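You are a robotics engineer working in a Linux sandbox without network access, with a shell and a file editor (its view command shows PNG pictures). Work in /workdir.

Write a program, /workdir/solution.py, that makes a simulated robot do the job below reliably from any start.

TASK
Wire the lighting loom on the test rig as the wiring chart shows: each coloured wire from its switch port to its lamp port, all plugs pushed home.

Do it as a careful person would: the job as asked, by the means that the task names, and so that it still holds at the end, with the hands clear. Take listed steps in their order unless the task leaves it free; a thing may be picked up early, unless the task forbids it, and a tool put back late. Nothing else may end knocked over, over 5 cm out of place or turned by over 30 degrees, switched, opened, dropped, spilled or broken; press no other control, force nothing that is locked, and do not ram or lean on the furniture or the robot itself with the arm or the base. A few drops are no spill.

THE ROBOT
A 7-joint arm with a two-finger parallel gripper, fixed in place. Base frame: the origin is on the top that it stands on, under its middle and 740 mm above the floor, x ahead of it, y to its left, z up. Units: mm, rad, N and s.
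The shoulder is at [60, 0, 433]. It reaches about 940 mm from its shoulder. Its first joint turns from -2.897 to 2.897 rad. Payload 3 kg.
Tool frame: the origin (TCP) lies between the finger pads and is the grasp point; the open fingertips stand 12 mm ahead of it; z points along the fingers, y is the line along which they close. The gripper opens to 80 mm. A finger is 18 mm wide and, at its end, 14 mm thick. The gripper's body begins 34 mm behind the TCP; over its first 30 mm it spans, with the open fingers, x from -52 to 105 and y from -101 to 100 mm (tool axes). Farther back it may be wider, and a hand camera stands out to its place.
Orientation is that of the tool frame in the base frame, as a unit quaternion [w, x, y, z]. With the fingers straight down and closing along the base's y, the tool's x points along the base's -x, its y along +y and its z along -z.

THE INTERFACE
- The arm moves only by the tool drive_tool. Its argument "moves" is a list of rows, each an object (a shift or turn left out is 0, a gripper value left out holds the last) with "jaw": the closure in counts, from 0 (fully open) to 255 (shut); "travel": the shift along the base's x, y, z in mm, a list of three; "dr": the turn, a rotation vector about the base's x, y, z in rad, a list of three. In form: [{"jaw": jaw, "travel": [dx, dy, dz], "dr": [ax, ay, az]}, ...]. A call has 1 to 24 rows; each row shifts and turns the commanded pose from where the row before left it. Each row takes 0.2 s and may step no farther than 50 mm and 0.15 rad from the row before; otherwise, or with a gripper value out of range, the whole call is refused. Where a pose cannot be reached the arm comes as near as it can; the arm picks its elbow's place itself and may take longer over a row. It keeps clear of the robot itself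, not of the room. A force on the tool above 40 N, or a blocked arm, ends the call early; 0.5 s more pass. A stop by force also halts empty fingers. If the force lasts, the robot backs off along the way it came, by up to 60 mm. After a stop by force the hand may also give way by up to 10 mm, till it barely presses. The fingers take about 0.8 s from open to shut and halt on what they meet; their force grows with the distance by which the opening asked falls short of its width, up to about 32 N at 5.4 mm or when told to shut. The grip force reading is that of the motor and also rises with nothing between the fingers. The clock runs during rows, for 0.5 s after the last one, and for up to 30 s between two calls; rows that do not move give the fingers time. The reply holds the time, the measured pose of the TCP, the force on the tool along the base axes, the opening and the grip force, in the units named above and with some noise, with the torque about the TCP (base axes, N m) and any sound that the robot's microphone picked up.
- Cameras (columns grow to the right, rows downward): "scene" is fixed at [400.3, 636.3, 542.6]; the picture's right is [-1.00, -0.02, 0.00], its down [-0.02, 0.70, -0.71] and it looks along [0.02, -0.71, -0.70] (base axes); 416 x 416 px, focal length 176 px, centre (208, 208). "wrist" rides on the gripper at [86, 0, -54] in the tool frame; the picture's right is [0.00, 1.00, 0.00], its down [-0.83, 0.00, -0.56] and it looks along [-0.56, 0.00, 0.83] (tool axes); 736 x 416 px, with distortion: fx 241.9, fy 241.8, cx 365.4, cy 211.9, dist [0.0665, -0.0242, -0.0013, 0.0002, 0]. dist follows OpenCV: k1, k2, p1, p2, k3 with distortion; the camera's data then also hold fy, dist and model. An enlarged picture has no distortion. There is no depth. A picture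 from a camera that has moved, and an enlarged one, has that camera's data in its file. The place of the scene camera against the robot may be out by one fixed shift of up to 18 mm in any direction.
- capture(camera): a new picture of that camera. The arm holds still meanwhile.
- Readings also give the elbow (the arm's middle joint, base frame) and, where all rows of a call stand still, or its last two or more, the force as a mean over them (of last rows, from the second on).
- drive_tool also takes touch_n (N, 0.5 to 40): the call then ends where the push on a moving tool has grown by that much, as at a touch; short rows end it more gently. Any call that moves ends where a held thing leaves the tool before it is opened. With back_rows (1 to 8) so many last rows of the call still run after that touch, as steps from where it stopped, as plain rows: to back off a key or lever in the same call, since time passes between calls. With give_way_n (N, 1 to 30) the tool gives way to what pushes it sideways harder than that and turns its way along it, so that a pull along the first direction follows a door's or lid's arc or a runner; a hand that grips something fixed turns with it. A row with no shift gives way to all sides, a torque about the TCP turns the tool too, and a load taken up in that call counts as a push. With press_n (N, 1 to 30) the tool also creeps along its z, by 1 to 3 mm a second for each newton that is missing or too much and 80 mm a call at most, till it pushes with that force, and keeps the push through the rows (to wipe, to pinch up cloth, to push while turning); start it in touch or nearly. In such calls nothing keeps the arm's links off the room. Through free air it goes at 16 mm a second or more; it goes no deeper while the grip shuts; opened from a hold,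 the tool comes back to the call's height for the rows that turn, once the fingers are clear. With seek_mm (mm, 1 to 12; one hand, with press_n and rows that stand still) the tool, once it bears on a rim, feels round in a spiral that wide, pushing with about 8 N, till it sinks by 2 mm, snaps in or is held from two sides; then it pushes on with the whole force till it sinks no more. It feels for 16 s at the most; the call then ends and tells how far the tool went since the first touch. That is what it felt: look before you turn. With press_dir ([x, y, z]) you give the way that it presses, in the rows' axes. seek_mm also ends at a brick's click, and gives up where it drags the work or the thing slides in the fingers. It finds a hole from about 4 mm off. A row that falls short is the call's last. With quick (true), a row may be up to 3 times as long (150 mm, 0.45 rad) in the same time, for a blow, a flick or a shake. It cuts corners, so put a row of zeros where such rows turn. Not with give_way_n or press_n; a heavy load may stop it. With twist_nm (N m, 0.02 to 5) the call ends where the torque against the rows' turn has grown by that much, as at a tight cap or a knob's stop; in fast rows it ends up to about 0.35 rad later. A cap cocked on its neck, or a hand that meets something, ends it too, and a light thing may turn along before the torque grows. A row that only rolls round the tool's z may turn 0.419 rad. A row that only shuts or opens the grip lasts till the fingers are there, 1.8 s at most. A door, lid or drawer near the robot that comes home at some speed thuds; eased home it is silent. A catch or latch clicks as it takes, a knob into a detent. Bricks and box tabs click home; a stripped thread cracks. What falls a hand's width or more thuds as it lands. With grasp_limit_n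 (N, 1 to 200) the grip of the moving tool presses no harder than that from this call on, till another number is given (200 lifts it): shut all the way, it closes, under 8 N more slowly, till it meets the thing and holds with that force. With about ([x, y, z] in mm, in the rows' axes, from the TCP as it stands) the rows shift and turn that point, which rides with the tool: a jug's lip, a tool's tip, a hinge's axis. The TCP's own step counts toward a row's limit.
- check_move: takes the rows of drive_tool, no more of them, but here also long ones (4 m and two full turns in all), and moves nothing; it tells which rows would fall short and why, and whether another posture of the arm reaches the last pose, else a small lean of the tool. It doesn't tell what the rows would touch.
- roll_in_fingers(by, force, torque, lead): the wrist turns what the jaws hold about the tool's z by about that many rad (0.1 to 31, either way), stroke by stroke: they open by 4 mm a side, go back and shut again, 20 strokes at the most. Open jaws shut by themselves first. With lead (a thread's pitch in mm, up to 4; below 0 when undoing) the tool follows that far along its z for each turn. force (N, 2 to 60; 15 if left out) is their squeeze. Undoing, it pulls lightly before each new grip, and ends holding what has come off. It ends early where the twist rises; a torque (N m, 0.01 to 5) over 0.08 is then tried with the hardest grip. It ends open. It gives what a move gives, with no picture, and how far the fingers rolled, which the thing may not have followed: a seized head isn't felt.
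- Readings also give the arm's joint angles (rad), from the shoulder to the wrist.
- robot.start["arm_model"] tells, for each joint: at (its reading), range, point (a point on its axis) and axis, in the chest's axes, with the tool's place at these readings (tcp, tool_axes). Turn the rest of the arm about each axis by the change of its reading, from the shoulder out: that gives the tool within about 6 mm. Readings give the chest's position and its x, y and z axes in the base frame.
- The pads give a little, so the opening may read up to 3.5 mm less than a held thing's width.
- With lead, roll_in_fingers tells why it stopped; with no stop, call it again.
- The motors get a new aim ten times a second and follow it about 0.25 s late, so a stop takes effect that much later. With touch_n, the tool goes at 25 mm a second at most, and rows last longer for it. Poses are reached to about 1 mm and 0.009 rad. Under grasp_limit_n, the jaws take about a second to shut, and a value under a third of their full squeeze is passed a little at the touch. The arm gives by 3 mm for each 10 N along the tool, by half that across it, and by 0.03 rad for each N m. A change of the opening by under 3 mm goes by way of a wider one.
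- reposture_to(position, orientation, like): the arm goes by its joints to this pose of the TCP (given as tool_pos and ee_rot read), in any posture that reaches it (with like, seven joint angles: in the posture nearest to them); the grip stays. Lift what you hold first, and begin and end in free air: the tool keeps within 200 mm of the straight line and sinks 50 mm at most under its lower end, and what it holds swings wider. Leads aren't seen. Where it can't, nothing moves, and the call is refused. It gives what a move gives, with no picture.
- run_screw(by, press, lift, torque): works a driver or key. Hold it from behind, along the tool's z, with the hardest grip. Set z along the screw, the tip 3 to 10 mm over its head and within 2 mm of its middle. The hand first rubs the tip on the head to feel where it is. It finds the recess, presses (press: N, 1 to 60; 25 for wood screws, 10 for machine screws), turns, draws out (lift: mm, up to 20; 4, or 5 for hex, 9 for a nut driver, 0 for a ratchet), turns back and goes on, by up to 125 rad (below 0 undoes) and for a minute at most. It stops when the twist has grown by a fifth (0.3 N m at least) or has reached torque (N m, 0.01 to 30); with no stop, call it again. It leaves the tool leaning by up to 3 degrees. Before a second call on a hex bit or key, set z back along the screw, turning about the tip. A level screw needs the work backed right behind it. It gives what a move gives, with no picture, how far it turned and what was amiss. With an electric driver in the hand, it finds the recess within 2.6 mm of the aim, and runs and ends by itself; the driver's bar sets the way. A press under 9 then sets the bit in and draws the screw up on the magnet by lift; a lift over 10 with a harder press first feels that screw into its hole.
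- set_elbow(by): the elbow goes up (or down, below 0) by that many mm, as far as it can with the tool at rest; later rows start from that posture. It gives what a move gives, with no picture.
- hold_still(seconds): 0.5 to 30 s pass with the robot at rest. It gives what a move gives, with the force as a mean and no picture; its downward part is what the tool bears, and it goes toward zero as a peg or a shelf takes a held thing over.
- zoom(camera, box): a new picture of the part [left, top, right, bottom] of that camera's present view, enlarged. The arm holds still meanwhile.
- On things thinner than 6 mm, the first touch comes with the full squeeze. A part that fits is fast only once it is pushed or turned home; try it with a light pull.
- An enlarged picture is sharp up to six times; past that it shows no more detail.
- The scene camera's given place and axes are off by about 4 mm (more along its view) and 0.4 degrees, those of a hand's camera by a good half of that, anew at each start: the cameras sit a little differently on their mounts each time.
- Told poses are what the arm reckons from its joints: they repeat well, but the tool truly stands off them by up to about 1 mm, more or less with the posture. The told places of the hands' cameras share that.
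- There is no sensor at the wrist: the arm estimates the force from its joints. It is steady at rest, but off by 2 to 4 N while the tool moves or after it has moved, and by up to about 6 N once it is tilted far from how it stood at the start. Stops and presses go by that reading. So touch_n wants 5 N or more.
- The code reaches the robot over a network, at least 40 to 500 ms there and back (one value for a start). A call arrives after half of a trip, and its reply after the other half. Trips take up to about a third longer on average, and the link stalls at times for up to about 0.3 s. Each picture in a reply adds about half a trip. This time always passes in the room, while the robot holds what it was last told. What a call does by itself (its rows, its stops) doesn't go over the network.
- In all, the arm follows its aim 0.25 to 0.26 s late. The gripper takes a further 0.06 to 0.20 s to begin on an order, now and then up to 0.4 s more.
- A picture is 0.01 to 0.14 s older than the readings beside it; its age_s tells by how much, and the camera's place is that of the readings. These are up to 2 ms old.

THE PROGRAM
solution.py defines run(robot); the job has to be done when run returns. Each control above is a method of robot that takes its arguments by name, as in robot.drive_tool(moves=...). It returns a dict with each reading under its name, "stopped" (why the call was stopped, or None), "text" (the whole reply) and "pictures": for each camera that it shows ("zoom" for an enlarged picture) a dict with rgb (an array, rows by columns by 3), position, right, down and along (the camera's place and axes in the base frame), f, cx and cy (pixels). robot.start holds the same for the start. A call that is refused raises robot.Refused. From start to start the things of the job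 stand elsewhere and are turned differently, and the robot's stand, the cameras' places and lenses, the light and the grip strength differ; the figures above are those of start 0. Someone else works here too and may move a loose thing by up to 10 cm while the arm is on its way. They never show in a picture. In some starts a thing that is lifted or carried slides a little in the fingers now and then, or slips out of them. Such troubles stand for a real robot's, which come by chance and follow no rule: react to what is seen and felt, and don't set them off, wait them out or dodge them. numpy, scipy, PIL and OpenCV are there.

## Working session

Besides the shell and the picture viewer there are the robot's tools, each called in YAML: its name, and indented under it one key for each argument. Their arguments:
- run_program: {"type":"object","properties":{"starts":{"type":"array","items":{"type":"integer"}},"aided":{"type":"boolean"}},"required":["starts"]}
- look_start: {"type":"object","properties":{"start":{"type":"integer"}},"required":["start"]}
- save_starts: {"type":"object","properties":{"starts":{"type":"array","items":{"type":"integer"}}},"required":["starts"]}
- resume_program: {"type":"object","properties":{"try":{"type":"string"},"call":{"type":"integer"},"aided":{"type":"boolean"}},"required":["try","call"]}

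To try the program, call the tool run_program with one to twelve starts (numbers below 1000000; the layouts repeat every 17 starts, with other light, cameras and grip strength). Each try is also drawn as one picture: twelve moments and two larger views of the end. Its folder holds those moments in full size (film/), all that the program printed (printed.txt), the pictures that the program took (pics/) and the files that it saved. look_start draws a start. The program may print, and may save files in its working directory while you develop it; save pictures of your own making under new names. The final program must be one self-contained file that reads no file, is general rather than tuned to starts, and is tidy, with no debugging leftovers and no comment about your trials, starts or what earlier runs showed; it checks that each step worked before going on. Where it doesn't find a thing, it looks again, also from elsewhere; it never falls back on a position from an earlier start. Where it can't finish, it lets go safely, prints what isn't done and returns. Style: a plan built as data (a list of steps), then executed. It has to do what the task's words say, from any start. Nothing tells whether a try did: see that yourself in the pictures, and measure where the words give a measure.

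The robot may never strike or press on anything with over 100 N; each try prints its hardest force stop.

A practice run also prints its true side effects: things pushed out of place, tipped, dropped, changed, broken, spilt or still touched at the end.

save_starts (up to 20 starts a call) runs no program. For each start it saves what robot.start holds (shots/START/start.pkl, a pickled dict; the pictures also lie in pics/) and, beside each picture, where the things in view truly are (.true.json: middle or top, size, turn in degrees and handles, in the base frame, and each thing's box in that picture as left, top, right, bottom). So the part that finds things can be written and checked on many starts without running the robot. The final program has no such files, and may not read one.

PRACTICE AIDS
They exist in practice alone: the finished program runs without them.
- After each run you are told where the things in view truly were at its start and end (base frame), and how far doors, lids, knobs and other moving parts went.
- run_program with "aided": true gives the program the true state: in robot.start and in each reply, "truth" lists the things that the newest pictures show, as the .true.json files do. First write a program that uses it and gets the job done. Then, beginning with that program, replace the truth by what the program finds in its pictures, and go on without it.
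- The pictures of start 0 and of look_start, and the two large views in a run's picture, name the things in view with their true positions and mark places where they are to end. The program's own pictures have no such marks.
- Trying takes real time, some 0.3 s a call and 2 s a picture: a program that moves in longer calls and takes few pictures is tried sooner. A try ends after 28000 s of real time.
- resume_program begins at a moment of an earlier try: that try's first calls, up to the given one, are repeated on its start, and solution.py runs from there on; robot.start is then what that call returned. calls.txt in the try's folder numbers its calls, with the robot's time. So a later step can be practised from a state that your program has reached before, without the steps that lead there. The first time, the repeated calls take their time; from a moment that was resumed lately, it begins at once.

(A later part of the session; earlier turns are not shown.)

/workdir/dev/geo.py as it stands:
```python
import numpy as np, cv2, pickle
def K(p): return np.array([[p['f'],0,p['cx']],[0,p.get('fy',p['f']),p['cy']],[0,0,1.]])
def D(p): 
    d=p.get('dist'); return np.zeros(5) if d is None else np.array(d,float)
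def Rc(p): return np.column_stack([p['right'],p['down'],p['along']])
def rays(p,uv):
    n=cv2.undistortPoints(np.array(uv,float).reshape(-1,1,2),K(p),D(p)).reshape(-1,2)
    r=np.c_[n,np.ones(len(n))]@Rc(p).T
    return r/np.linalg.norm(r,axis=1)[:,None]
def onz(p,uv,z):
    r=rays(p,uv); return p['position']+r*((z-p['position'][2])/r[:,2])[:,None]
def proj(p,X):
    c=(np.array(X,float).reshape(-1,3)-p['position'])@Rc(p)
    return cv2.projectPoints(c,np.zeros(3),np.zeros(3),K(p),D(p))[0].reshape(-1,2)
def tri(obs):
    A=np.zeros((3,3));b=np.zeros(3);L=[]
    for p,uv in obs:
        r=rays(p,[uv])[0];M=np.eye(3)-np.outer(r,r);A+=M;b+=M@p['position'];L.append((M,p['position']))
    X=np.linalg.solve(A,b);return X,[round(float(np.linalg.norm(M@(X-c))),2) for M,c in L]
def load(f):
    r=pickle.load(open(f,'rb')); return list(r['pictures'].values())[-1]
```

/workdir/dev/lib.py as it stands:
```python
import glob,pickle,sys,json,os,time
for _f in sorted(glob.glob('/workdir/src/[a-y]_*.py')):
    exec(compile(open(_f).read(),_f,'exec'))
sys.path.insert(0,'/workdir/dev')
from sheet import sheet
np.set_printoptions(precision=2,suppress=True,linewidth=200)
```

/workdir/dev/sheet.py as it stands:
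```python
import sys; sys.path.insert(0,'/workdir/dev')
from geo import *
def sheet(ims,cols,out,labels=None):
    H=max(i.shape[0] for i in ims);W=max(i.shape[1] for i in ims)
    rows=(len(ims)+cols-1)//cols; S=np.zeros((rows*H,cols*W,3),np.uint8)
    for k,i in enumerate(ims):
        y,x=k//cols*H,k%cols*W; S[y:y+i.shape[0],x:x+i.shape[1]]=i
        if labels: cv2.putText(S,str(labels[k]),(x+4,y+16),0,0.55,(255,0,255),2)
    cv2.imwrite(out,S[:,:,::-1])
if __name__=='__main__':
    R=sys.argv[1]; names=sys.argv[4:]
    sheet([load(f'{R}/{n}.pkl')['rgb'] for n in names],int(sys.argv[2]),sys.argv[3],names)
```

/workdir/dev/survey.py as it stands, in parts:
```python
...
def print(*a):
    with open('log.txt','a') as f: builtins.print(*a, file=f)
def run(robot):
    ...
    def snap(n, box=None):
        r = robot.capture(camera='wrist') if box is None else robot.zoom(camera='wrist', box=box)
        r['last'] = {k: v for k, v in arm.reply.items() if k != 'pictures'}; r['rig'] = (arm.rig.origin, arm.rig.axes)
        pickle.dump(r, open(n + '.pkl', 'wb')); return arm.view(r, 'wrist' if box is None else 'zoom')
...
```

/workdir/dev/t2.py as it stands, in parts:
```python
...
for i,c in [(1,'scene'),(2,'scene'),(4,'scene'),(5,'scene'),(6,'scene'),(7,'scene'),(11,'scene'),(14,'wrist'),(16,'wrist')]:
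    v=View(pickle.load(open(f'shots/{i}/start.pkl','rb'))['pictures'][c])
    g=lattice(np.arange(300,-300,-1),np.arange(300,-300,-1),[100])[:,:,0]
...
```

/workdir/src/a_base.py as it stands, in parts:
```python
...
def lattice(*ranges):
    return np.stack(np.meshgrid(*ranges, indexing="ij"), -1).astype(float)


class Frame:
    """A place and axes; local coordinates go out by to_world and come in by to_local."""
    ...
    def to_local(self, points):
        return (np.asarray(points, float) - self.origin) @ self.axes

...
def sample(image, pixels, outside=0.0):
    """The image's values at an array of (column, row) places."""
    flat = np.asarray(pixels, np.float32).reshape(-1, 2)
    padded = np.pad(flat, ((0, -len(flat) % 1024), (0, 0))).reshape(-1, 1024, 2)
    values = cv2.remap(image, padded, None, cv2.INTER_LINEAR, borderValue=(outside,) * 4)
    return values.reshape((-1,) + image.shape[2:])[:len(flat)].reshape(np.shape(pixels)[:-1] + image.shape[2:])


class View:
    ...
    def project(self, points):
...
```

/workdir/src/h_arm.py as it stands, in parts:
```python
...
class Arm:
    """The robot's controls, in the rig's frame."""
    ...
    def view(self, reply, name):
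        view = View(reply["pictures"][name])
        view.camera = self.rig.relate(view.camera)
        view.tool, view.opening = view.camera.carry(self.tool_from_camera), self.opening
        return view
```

```bash
cd /workdir; grep -c False runs/00[78]*/log.txt | tr '\n' ' '; cat > dev/sv.py <<'EOF'
from lib import *
DIRS={int(p.split('start')[1]):p for p in sorted(glob.glob('/workdir/runs/00[678]_start*'))}
class Fake: pass
def arm_of(i):
    r=Fake(); r.start=pickle.load(open(DIRS[i]+'/start.pkl','rb')); a=Arm(r)
    a.rig=Frame(*pickle.load(open(DIRS[i]+'/c.pkl','rb'))['rig']); return a
def rep(i,n): return pickle.load(open(f'{DIRS[i]}/{n}.pkl','rb'))
def get(a,i,n):
    r=rep(i,n); return a.view(r,list(r['pictures'])[-1])
EOF
cat > dev/t3.py <<'EOF'
from sv import *
ims=[];ch=[]
for i in range(17):
    a=arm_of(i); print(i,a.rig.origin[:2].round(),np.degrees(np.arctan2(a.rig.axes[1,0],a.rig.axes[0,0])).round(1),a.rig.to_local([60,0,0]).round())
    g=lattice(np.arange(20,-380,-1.25),np.arange(400,-440,-1.25),[5])[:,:,0]
    vs=[get(a,i,f't{k}') for k in range(3)]
    im=np.where((g[...,1]>110)[...,None],sample(vs[2].rgb,vs[2].project(g)),np.where((g[...,1]>-70)[...,None],sample(vs[1].rgb,vs[1].project(g)),sample(vs[0].rgb,vs[0].project(g))))
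    ims.append(im.astype(np.uint8)); ch.append(cv2.resize(get(a,i,'chart').rgb.astype(np.uint8)[::-1,::-1],None,fx=.5,fy=.5,interpolation=cv2.INTER_AREA))
sheet(ims,3,'pics/a.png',list(range(17))); sheet(ch,5,'pics/b.png',list(range(17)))
EOF
python3 dev/t3.py
```

```text
runs/007_start0/log.txt:0 runs/007_start1/log.txt:0 runs/007_start10/log.txt:0 runs/007_start11/log.txt:0 runs/007_start12/log.txt:0 runs/007_start2/log.txt:0 runs/007_start3/log.txt:0 runs/007_start4/log.txt:0 runs/007_start6/log.txt:0 runs/007_start7/log.txt:0 runs/007_start8/log.txt:0 runs/007_start9/log.txt:0 runs/008_start13/log.txt:0 runs/008_start14/log.txt:0 runs/008_start15/log.txt:0 runs/008_start16/log.txt:0 0 [599.  66.] -43.3 [-347. -418.    0.]
1 [574. 255.] -46.7 [-166. -549.    0.]
2 [569. 248.] -46.5 [-170. -540.    0.]
3 [ 515. -325.] -88.9 [-334. -449.    0.]
4 [563. 168.] -43.1 [-252. -466.    0.]
5 [ 581. -175.] -91.2 [-163. -525.    0.]
6 [604. 144.] -44.6 [-286. -484.    0.]
7 [599.  62.] -44.7 [-340. -423.    0.]
8 [649. 108.] -46.5 [-327. -502.    0.]
9 [600. 137.] -43.3 [-299. -471.    0.]
10 [598.  67.] -43.6 [-344. -419.    0.]
11 [ 220. -531.] -135.2 [-261. -490.    0.]
12 [ 573. -224.] -90.1 [-222. -513.    0.]
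13 [602.  65.] -44.4 [-341. -426.    0.]
14 [610. 146.] -46.7 [-270. -500.    0.]
15 [598.  72.] -44.3 [-335. -428.    0.]
16 [572. 176.] -46.9 [-221. -494.    0.]
```

View /workdir/pics/a.png

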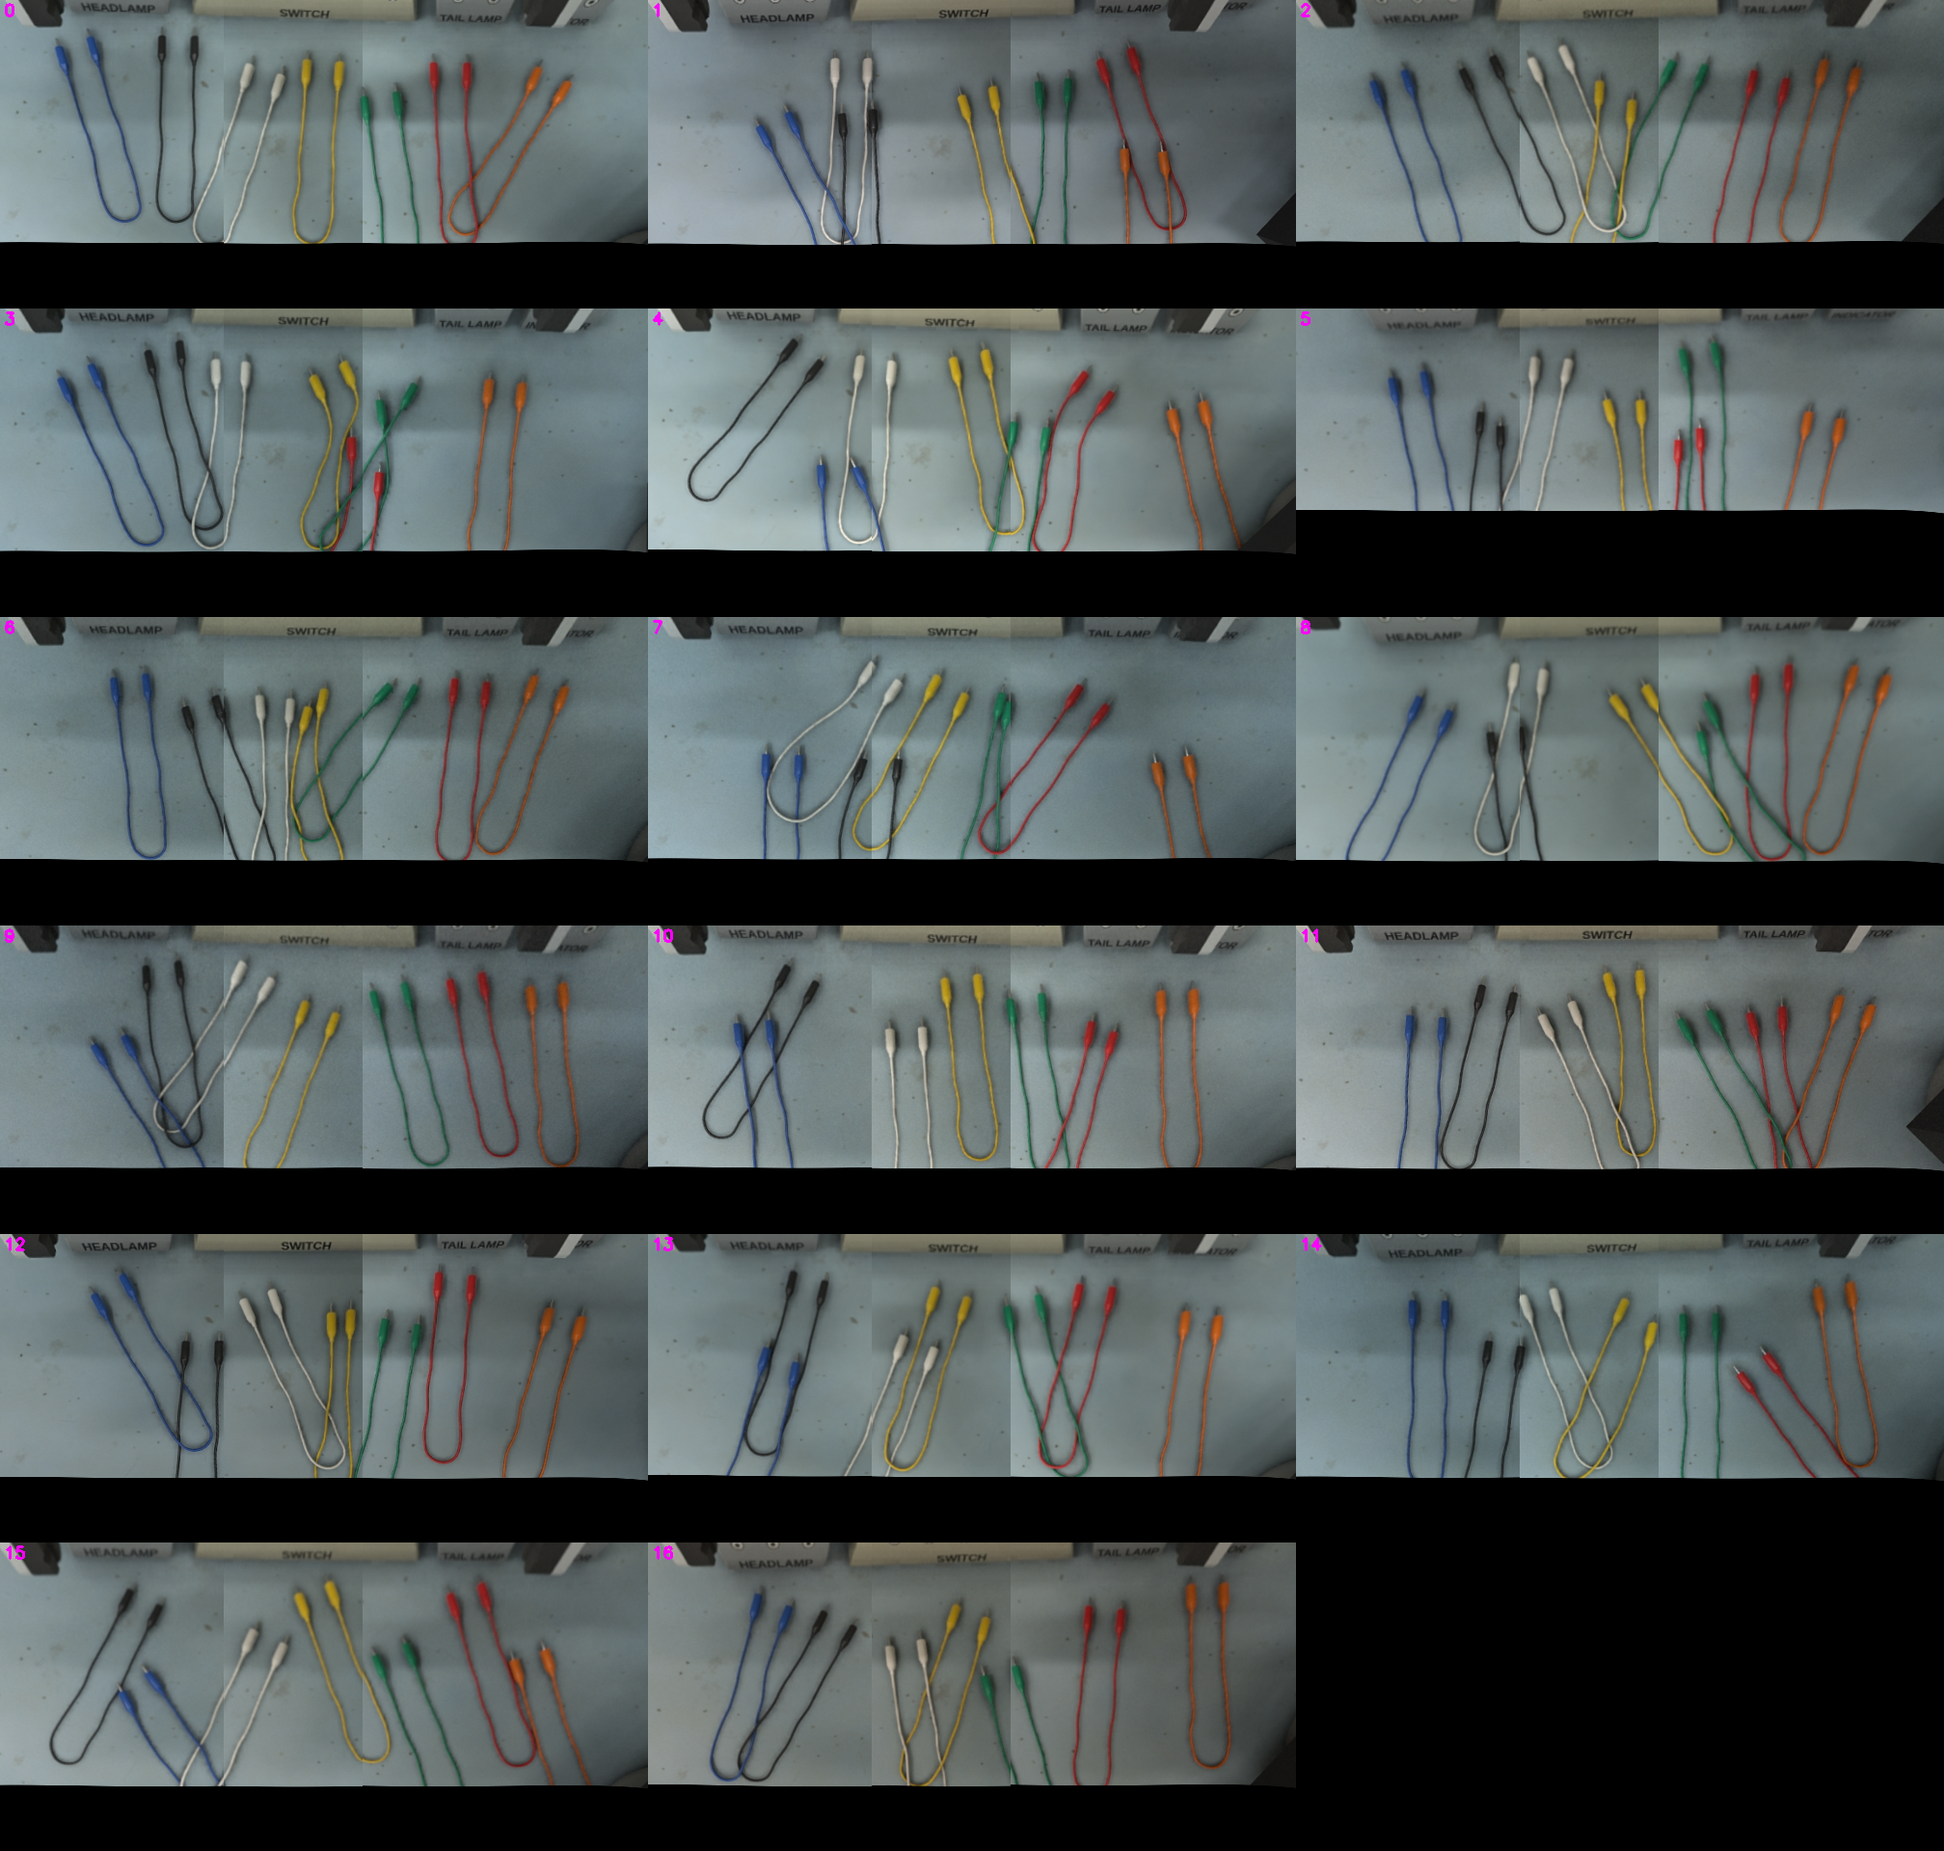

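View /workdir/pics/b.png

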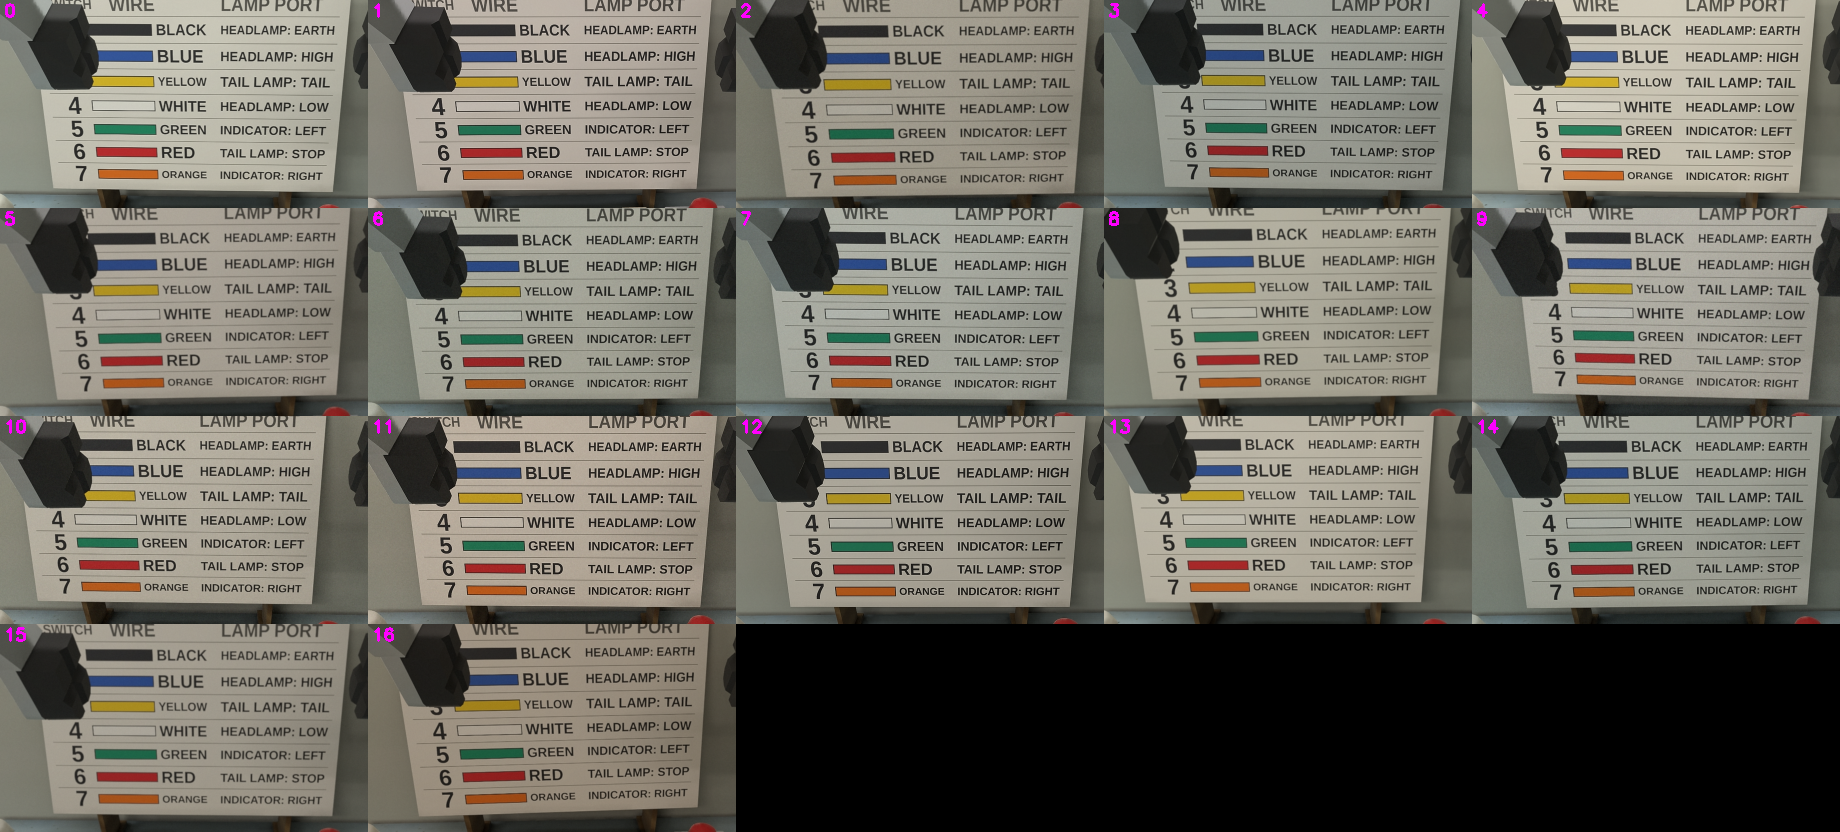

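```bash
cd /workdir && ls . src dev runs && cat src/a_base.py src/b_rig.py src/h_arm.py
```

```text
.:
dev
pics
runs
shots
solution.py
src
start0

dev:
geo.py
head.py
kin.py
lib.py
m1.py
m2.py
sheet.py
survey.py
sv.py
t1.py
t2.py
t3.py

runs:
002_start1
003_start0
004_start0
005_start0
005_start1
005_start2
005_start3
005_start4
005_start5
005_start6
005_start7
005_start8
006_start5
007_start0
007_start1
007_start10
007_start11
007_start12
007_start2
007_start3
007_start4
007_start6
007_start7
007_start8
007_start9
008_start13
008_start14
008_start15
008_start16

src:
a_base.py
b_rig.py
h_arm.py
"""Wires the lighting loom on the test rig as its chart shows.

Most of the work is done in the rig's frame: the origin lies on the bench under switch port 4,
x points into the rig, y to the left of someone who faces it, z up.
"""
from collections import namedtuple

import cv2
import numpy as np
from scipy import ndimage
from scipy.optimize import least_squares, linear_sum_assignment
from scipy.spatial import cKDTree
from scipy.spatial.transform import Rotation

UP = np.array([0.0, 0.0, 1.0])

# The rig: where each port lies along its front, in mm.
PORTS = {
    "HEADLAMP: HIGH": 280, "HEADLAMP: LOW": 240, "HEADLAMP: EARTH": 200,
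    **{f"SWITCH {n}": 160 - 40 * n for n in range(1, 8)},
    "TAIL LAMP: TAIL": -195, "TAIL LAMP: STOP": -235,
    "INDICATOR: LEFT": -305, "INDICATOR: RIGHT": -345,
}
PORT_Z = 40.0
RIG_TOP = 80.0


class Trouble(Exception):
    """A step did not have the effect that it should have had."""


# ---------------------------------------------------------------- geometry

def wrap(angle):
    return (angle + np.pi) % (2 * np.pi) - np.pi


def turn(rotvec):
    return Rotation.from_rotvec(rotvec).as_matrix()


def ahead(heading):
    return np.array([np.cos(heading), np.sin(heading), 0.0])


def aside(heading):
    return np.array([-np.sin(heading), np.cos(heading), 0.0])


def tool_axes(heading, lean):
    """Fingers down and leaning toward the heading, with the camera behind them."""
    z = ahead(heading) * np.sin(lean) - UP * np.cos(lean)
    y = aside(heading)
    return np.column_stack([np.cross(y, z), y, z])


def lattice(*ranges):
    return np.stack(np.meshgrid(*ranges, indexing="ij"), -1).astype(float)


class Frame:
    """A place and axes; local coordinates go out by to_world and come in by to_local."""

    def __init__(self, origin, axes):
        self.origin, self.axes = np.array(origin, float), np.array(axes, float)

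    @classmethod
    def level(cls, x, y, heading):
        return cls([x, y, 0.0], turn(UP * heading))

    @classmethod
    def of_tool(cls, reply):
        return cls(reply["tool_pos"], Rotation.from_quat(np.roll(reply["ee_rot"], -1)).as_matrix())

    def to_world(self, points):
        return np.asarray(points, float) @ self.axes.T + self.origin

    def to_local(self, points):
        return (np.asarray(points, float) - self.origin) @ self.axes

    def carry(self, inner):
        return Frame(self.to_world(inner.origin), self.axes @ inner.axes)

    def relate(self, other):
        return Frame(self.to_local(other.origin), self.axes.T @ other.axes)


# ---------------------------------------------------------------- pictures

def sample(image, pixels, outside=0.0):
    """The image's values at an array of (column, row) places."""
    flat = np.asarray(pixels, np.float32).reshape(-1, 2)
    padded = np.pad(flat, ((0, -len(flat) % 1024), (0, 0))).reshape(-1, 1024, 2)
    values = cv2.remap(image, padded, None, cv2.INTER_LINEAR, borderValue=(outside,) * 4)
    return values.reshape((-1,) + image.shape[2:])[:len(flat)].reshape(np.shape(pixels)[:-1] + image.shape[2:])


class View:
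    """One picture with its camera."""

    def __init__(self, picture):
        self.rgb = np.asarray(picture["rgb"], np.float32)
        axes = np.column_stack([picture["right"], picture["down"], picture["along"]])
        self.camera = Frame(picture["position"], Rotation.from_matrix(axes).as_matrix())
        self.focal = np.array([picture["f"], picture.get("fy") or picture["f"]], float)
        self.centre = np.array([picture["cx"], picture["cy"]], float) - 0.5
        self.dist = picture.get("dist")
        self.tool = None
        self.opening = None

    def project(self, points):
        local = self.camera.to_local(points)
        depth = np.maximum(local[..., 2], 1e-3)
        x, y = local[..., 0] / depth, local[..., 1] / depth
        r2 = x * x + y * y
        if self.dist is not None:
            k1, k2, p1, p2, k3 = self.dist
            r = np.minimum(r2, 3.3)
            gain = 1 + r * (k1 + r * (k2 + r * k3))
            x, y = (x * gain + 2 * p1 * x * y + p2 * (r + 2 * x * x),
                    y * gain + 2 * p2 * x * y + p1 * (r + 2 * y * y))
        pixels = np.stack([x, y], -1) * self.focal + self.centre
        return np.where((r2 < 4.0)[..., None], pixels, -1000.0)

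    def inside(self, pixels, margin=1):
        size = np.array(self.rgb.shape[1::-1])
        return np.all((pixels >= margin) & (pixels <= size - 1 - margin), -1)

    def on_level(self, pixel, z):
        """Where the ray through a pixel reaches the height z."""
        flat = (np.asarray(pixel, float) - self.centre) / self.focal
        if self.dist is not None:
            flat = cv2.undistortPoints(flat.reshape(1, 1, 2), np.eye(3), np.asarray(self.dist, float)).ravel()
        ray = self.camera.axes @ [*flat, 1.0]
        return self.camera.origin + ray * (z - self.camera.origin[2]) / min(ray[2], -1e-3)

    def behind_fingers(self, points):
        """Which points the fingers or the gripper's body hide from the hand's camera."""
        if self.tool is None:
            return np.zeros(np.shape(points)[:-1], bool)
        eye = self.tool.to_local(self.camera.origin)
        ray = self.tool.to_local(points) - eye
        hidden = np.zeros(ray.shape[:-1], bool)
        for x in (11.0, 0.0, -11.0):
            share = (x - eye[0]) / np.minimum(ray[..., 0], -1e-3)
            y = np.abs(eye[1] + share * ray[..., 1]) - self.opening / 2
            z = eye[2] + share * ray[..., 2]
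            finger = (z < 13.5) & (y > -1.5) & (y < 17 + np.clip(-z, 0, 30) * 0.5)
            hidden |= (share < 1) & (finger | (z < -31))
        return hidden

    def shows(self, points):
        return self.inside(self.project(points)) & ~self.behind_fingers(points)


def tones(rgb):
    """Log brightness, redness and yellowness: shade changes only the first."""
    r, g, b = np.moveaxis(np.log(np.asarray(rgb, np.float32) + 6.0), -1, 0)
    return np.stack([(r + g + b) / 3, r - g, (r + g) / 2 - b], -1)


# ---------------------------------------------------------------- finding the rig

RED_LAMP = np.array([35.0, -215.0, 98.0])


def rig_swatches():
    """Points on the rig and the bench, with their rough tones and their weights."""
    grey, cream, bench = (140, 142, 140), (205, 200, 165), (135, 160, 170)
    patches = [
        ((10, 60), np.arange(-130, 131, 20), RIG_TOP, cream, 1.5),
        ((25, 45), (-130, -112, 112, 130), RIG_TOP, cream, 1.5),
        ((27, 43), np.arange(-90, 91, 20), RIG_TOP, (75, 75, 72), 1.0),
        ((10, 35), (186, 294, -178, -252, -360), RIG_TOP, grey, 1.0),
        ((28, 42), (233, 247), 102, (200, 200, 190), 2.0),
        ((30, 40), (-220, -210), 98, (165, 35, 40), 1.0),
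        ((33, 37), (-308, -342), 91, (200, 120, 35), 1.0),
        ((-60, -120), np.arange(-340, 301, 40), 0, bench, 0.7),
    ]
    points, colours, weights = [], [], []
    for xs, ys, z, colour, weight in patches:
        patch = lattice(xs, ys, [z]).reshape(-1, 3)
        points.append(patch)
        colours += [colour] * len(patch)
        weights += [weight] * len(patch)
    return np.vstack(points), tones(colours), np.array(weights)


def rig_likeness(view, shades, poses):
    """How well the picture matches the rig at each (x, y, heading): about 1 at best."""
    points, wanted, weights = rig_swatches()
    cos, sin = np.cos(poses[:, 2:]), np.sin(poses[:, 2:])
    world = np.stack([poses[:, :1] + cos * points[:, 0] - sin * points[:, 1],
                      poses[:, 1:2] + sin * points[:, 0] + cos * points[:, 1],
                      0 * cos + points[:, 2]], -1)
    weight = (weights * view.shows(world))[..., None]
    total = weight.sum(1, keepdims=True) + 1e-6
    seen = sample(shades, view.project(world))
    seen = seen - (seen * weight).sum(1, keepdims=True) / total
    model = wanted - (wanted * weight).sum(1, keepdims=True) / total
    spread = np.sqrt((weight * seen ** 2).sum((1, 2)) * (weight * model ** 2).sum((1, 2))) + 1e-6
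    return (weight * seen * model).sum((1, 2)) / spread * np.sqrt(total.ravel() / weights.sum())


def spot_rig(view):
    """The best guess (likeness, frame) at the rig in one picture, searched from each red spot."""
    shades = tones(view.rgb)
    red = ((shades[..., 1] > 0.6) & (view.rgb[..., 0] > 50)).astype(np.uint8)
    red = cv2.morphologyEx(red, cv2.MORPH_OPEN, np.ones((3, 3), np.uint8))
    headings = np.arange(0, 2 * np.pi, 0.03)
    offsets = np.array([(turn(UP * h) @ RED_LAMP)[:2] for h in headings])
    nudges = lattice(*[np.arange(-3, 4)] * 3).reshape(-1, 3) * [1, 1, 0.003]
    best = (0.0, None)
    for spot in cv2.connectedComponentsWithStats(red)[3][1:]:
        lamp = view.on_level(spot, RED_LAMP[2])[:2]
        if np.linalg.norm(lamp) > 1100:
            continue
        poses = np.column_stack([lamp - offsets, headings])
        for step in (6, 3, 1):
            poses = poses[rig_likeness(view, shades, poses).argmax()] + nudges * step
        likeness = rig_likeness(view, shades, poses)
        if likeness.max() > best[0]:
            best = (likeness.max(), Frame.level(*poses[likeness.argmax()]))
    return best


# ---------------------------------------------------------------- the arm

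class Arm:
    """The robot's controls, in the rig's frame."""

    def __init__(self, robot):
        self.robot = robot
        self.reply = robot.start
        self.rig = Frame.level(0, 0, 0)
        self.mount = np.zeros(6)
        self.order = Frame.of_tool(robot.start)
        self.tool_from_camera = View(robot.start["pictures"]["wrist"]).camera.relate(self.order)

    @property
    def tool(self):
        return self.rig.relate(Frame.of_tool(self.reply))

    @property
    def aim(self):
        return self.rig.relate(self.order)

    @property
    def force(self):
        return np.array(self.reply.get("mean force") or self.reply["ft_force"]) @ self.rig.axes

    @property
    def opening(self):
        return self.reply["opening"]

    def rows_to(self, poses, step):
        rows, last = [], self.order
        for pose in map(self.rig.carry, poses):
            shift = pose.origin - last.origin
            twist = Rotation.from_matrix(pose.axes @ last.axes.T).as_rotvec()
            count = int(max(np.linalg.norm(shift) / step, np.linalg.norm(twist) / min(0.12, step / 200))) + 1
            rows += [{"travel": (shift / count).tolist(), "dr": (twist / count).tolist()} for _ in range(count)]
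            last = pose
        return rows

    def move(self, *poses, step=35.0, gap=None, **options):
        """Drives through the poses; tells whether it got to the last one without a stop."""
        rows = self.rows_to(poses, step)
        if gap is not None:
            rows[0]["jaw"] = int(round(255 * (1 - gap / 80)))
        for first in range(0, len(rows), 24):
            self.reply = self.robot.drive_tool(moves=rows[first:first + 24], **options)
            if self.reply["stopped"]:
                self.order = Frame.of_tool(self.reply)
                return False
        self.order = self.rig.carry(poses[-1])
        return True

    def view(self, reply, name):
        view = View(reply["pictures"][name])
        view.camera = self.rig.relate(view.camera)
        view.tool, view.opening = view.camera.carry(self.tool_from_camera), self.opening
        return view
```

```bash
cd /workdir && cat dev/lib.py dev/sv.py dev/survey.py dev/kin.py dev/sheet.py; ls runs/006_start0 runs/004_start0 2>/dev/null | head -80
```

```text
import glob,pickle,sys,json,os,time
for _f in sorted(glob.glob('/workdir/src/[a-y]_*.py')):
    exec(compile(open(_f).read(),_f,'exec'))
sys.path.insert(0,'/workdir/dev')
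from sheet import sheet
np.set_printoptions(precision=2,suppress=True,linewidth=200)
from lib import *
DIRS={int(p.split('start')[1]):p for p in sorted(glob.glob('/workdir/runs/00[678]_start*'))}
class Fake: pass
def arm_of(i):
    r=Fake(); r.start=pickle.load(open(DIRS[i]+'/start.pkl','rb')); a=Arm(r)
    a.rig=Frame(*pickle.load(open(DIRS[i]+'/c.pkl','rb'))['rig']); return a
def rep(i,n): return pickle.load(open(f'{DIRS[i]}/{n}.pkl','rb'))
def get(a,i,n):
    r=rep(i,n); return a.view(r,list(r['pictures'])[-1])
import pickle, builtins
def print(*a):
    with open('log.txt','a') as f: builtins.print(*a, file=f)
def run(robot):
    arm = Arm(robot); pickle.dump(robot.start, open('start.pkl','wb'))
    def snap(n, box=None):
        r = robot.capture(camera='wrist') if box is None else robot.zoom(camera='wrist', box=box)
        r['last'] = {k: v for k, v in arm.reply.items() if k != 'pictures'}; r['rig'] = (arm.rig.origin, arm.rig.axes)
        pickle.dump(r, open(n + '.pkl', 'wb')); return arm.view(r, 'wrist' if box is None else 'zoom')
    def go(p, h, lean):
        pose = Frame(p, tool_axes(h, lean))
        ok = arm.move(pose); print(p, ok, arm.reply['stopped'], (arm.tool.origin - p).round(1), arm.reply['joint angles'], arm.rig.to_local(arm.reply['elbow']).round())
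    s, arm.rig = max([spot_rig(View(robot.start['pictures']['scene'])), spot_rig(arm.view(robot.start, 'wrist'))], key=lambda g: g[0])
    t = arm.tool; print('start', t.origin)
    arm.move(Frame([t.origin[0], t.origin[1], 430], t.axes))
    go([-200, -70, 430], 0, 0.0)
    go([-200, -70, 300], 0, 0.15)
    s, f = spot_rig(snap('o')); print(s, f.origin); arm.rig = arm.rig.carry(f)
    go([-220, -70, 360], 0, 0.4)
    v = snap('c')
    px = v.project(lattice([95, 130], [175, -225], [90, 330]).reshape(-1, 3)); box = np.r_[px.min(0), np.minimum(px.max(0), [736, 416])]
    snap('chart', [int(b) for b in box])
    for i, y in enumerate([-160, 20, 200]):
        go([-130, y, 190], 0, -0.25); snap(f't{i}')
    for i, y in enumerate([200, 20, -160]):
        go([-130, y, 130], 0, 0.35); snap(f'p{i}'); snap(f'pz{i}', [200, 160, 536, 350])
    go([-130, -100, 200], 0, 0)
from lib import *
d0=pickle.load(open('/workdir/shots/0/start.pkl','rb')); M=d0['arm_model']
AT=np.array(M['at']);RG=np.array(M['range']);PT=np.array(M['point'])+[0,0,433];AX=np.array(M['axis']);TCP=np.array(M['tcp'])+[0,0,433];TA=np.array(M['tool_axes']).T
def rod(a,t):
    K=np.array([[0,-a[2],a[1]],[a[2],0,-a[0]],[-a[1],a[0],0]]);return np.eye(3)+np.sin(t)*K+(1-np.cos(t))*K@K
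def fk(q):
    R=np.eye(3);t=np.zeros(3);P=[];A=[]
    for i in range(7):
        P.append(R@PT[i]+t);A.append(R@AX[i])
        Ri=rod(AX[i]/np.linalg.norm(AX[i]),q[i]-AT[i]); t=t+R@(PT[i]-Ri@PT[i]); R=R@Ri
    return R@TCP+t,R@TA,np.array(P),np.array(A)
def ik(p,R,q0=None):
    az=np.arctan2(p[1],p[0]-60)
    if q0 is None: q0=np.array([az,0.4,0,2.5,0,0.2,np.clip(wrap(az-np.arctan2(-R[1,0],-R[0,0])+.78)-.78,-3.6,2)])
    def f(q):
        x,Q,_,_=fk(q); return np.r_[x-p,200*Rotation.from_matrix(Q@R.T).as_rotvec(),0.3*(q-q0)]
    def J(q):
        x,Q,P,A=fk(q); return np.vstack([np.cross(A,x-P).T,200*A.T,0.3*np.eye(7)])
    r=least_squares(f,np.clip(q0,RG[:,0]+.01,RG[:,1]-.01),J,bounds=(RG[:,0],RG[:,1]),max_nfev=150)
    return r.x,np.linalg.norm(r.fun[:6])
RIGS={0:(602,71,-45),1:(567,247,-44.5),2:(564,242,-44.5),3:(512,-315,-90),4:(569,172,-44.5),5:(560,-160,-90),6:(605,140,-45),7:(598,64,-45),8:(647,111,-45),9:(602,143,-45),10:(598,67,-45),11:(218,-523,-135),12:(574,-225,-90),13:(604,79,-45),14:(606,142,-45),15:(604,73,-45),16:(572,179,-45)}
RIGS={k:Frame.level(x,y,np.radians(h)) for k,(x,y,h) in RIGS.items()}
if __name__=='__main__':
    for i in range(17):
        m=pickle.load(open(f'/workdir/shots/{i}/start.pkl','rb')); print(i,m['chest position'],m['arm_model']['point'][0],RIGS[i].to_local([60,0,0]))
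    for i in [0,4,5,3,1]:
        F=RIGS[i]
        for name,p,h,lean,roll in [('over',(-200,-45,330),0,.6,0),('RIGHT',(-20,-345,48),0,0,0),('RIGHT',(-20,-345,48),0,.2,0),('RIGHT',(-50,-345,48),0,.2,0),('RIGHT',(-50,-345,48),0,.2,-.3),('RIGHT',(-50,-345,48),0,.35,-.3),('pick',(-80,-340,14),0,0,0),('pick',(-80,-340,14),0,.2,0),('pick',(-80,-340,64),0,.2,0),('pick',(-80,-340,64),0,0,0),('pick',(-130,-340,14),0,0,0)]:
            q,e=ik(F.to_world(p),F.axes@turn([roll,0,0])@tool_axes(h,lean)); print(i,name,p,lean,roll,q,round(e,1),'elbow',F.to_local(fk(q)[2][3]).round())
import sys; sys.path.insert(0,'/workdir/dev')
from geo import *
def sheet(ims,cols,out,labels=None):
    H=max(i.shape[0] for i in ims);W=max(i.shape[1] for i in ims)
    rows=(len(ims)+cols-1)//cols; S=np.zeros((rows*H,cols*W,3),np.uint8)
    for k,i in enumerate(ims):
        y,x=k//cols*H,k%cols*W; S[y:y+i.shape[0],x:x+i.shape[1]]=i
        if labels: cv2.putText(S,str(labels[k]),(x+4,y+16),0,0.55,(255,0,255),2)
    cv2.imwrite(out,S[:,:,::-1])
if __name__=='__main__':
    R=sys.argv[1]; names=sys.argv[4:]
    sheet([load(f'{R}/{n}.pkl')['rgb'] for n in names],int(sys.argv[2]),sys.argv[3],names)
runs/004_start0:
after.pkl
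afters.pkl
calls.txt
down.pkl
film
film.png
front.pkl
front2.pkl
frontw.pkl
in.pkl
lift.pkl
pics
pre.pkl
prez.pkl
printed.txt
shut.pkl
solution.py
touch0.0.pkl
touch0.17.pkl
touch0.3.pkl
```

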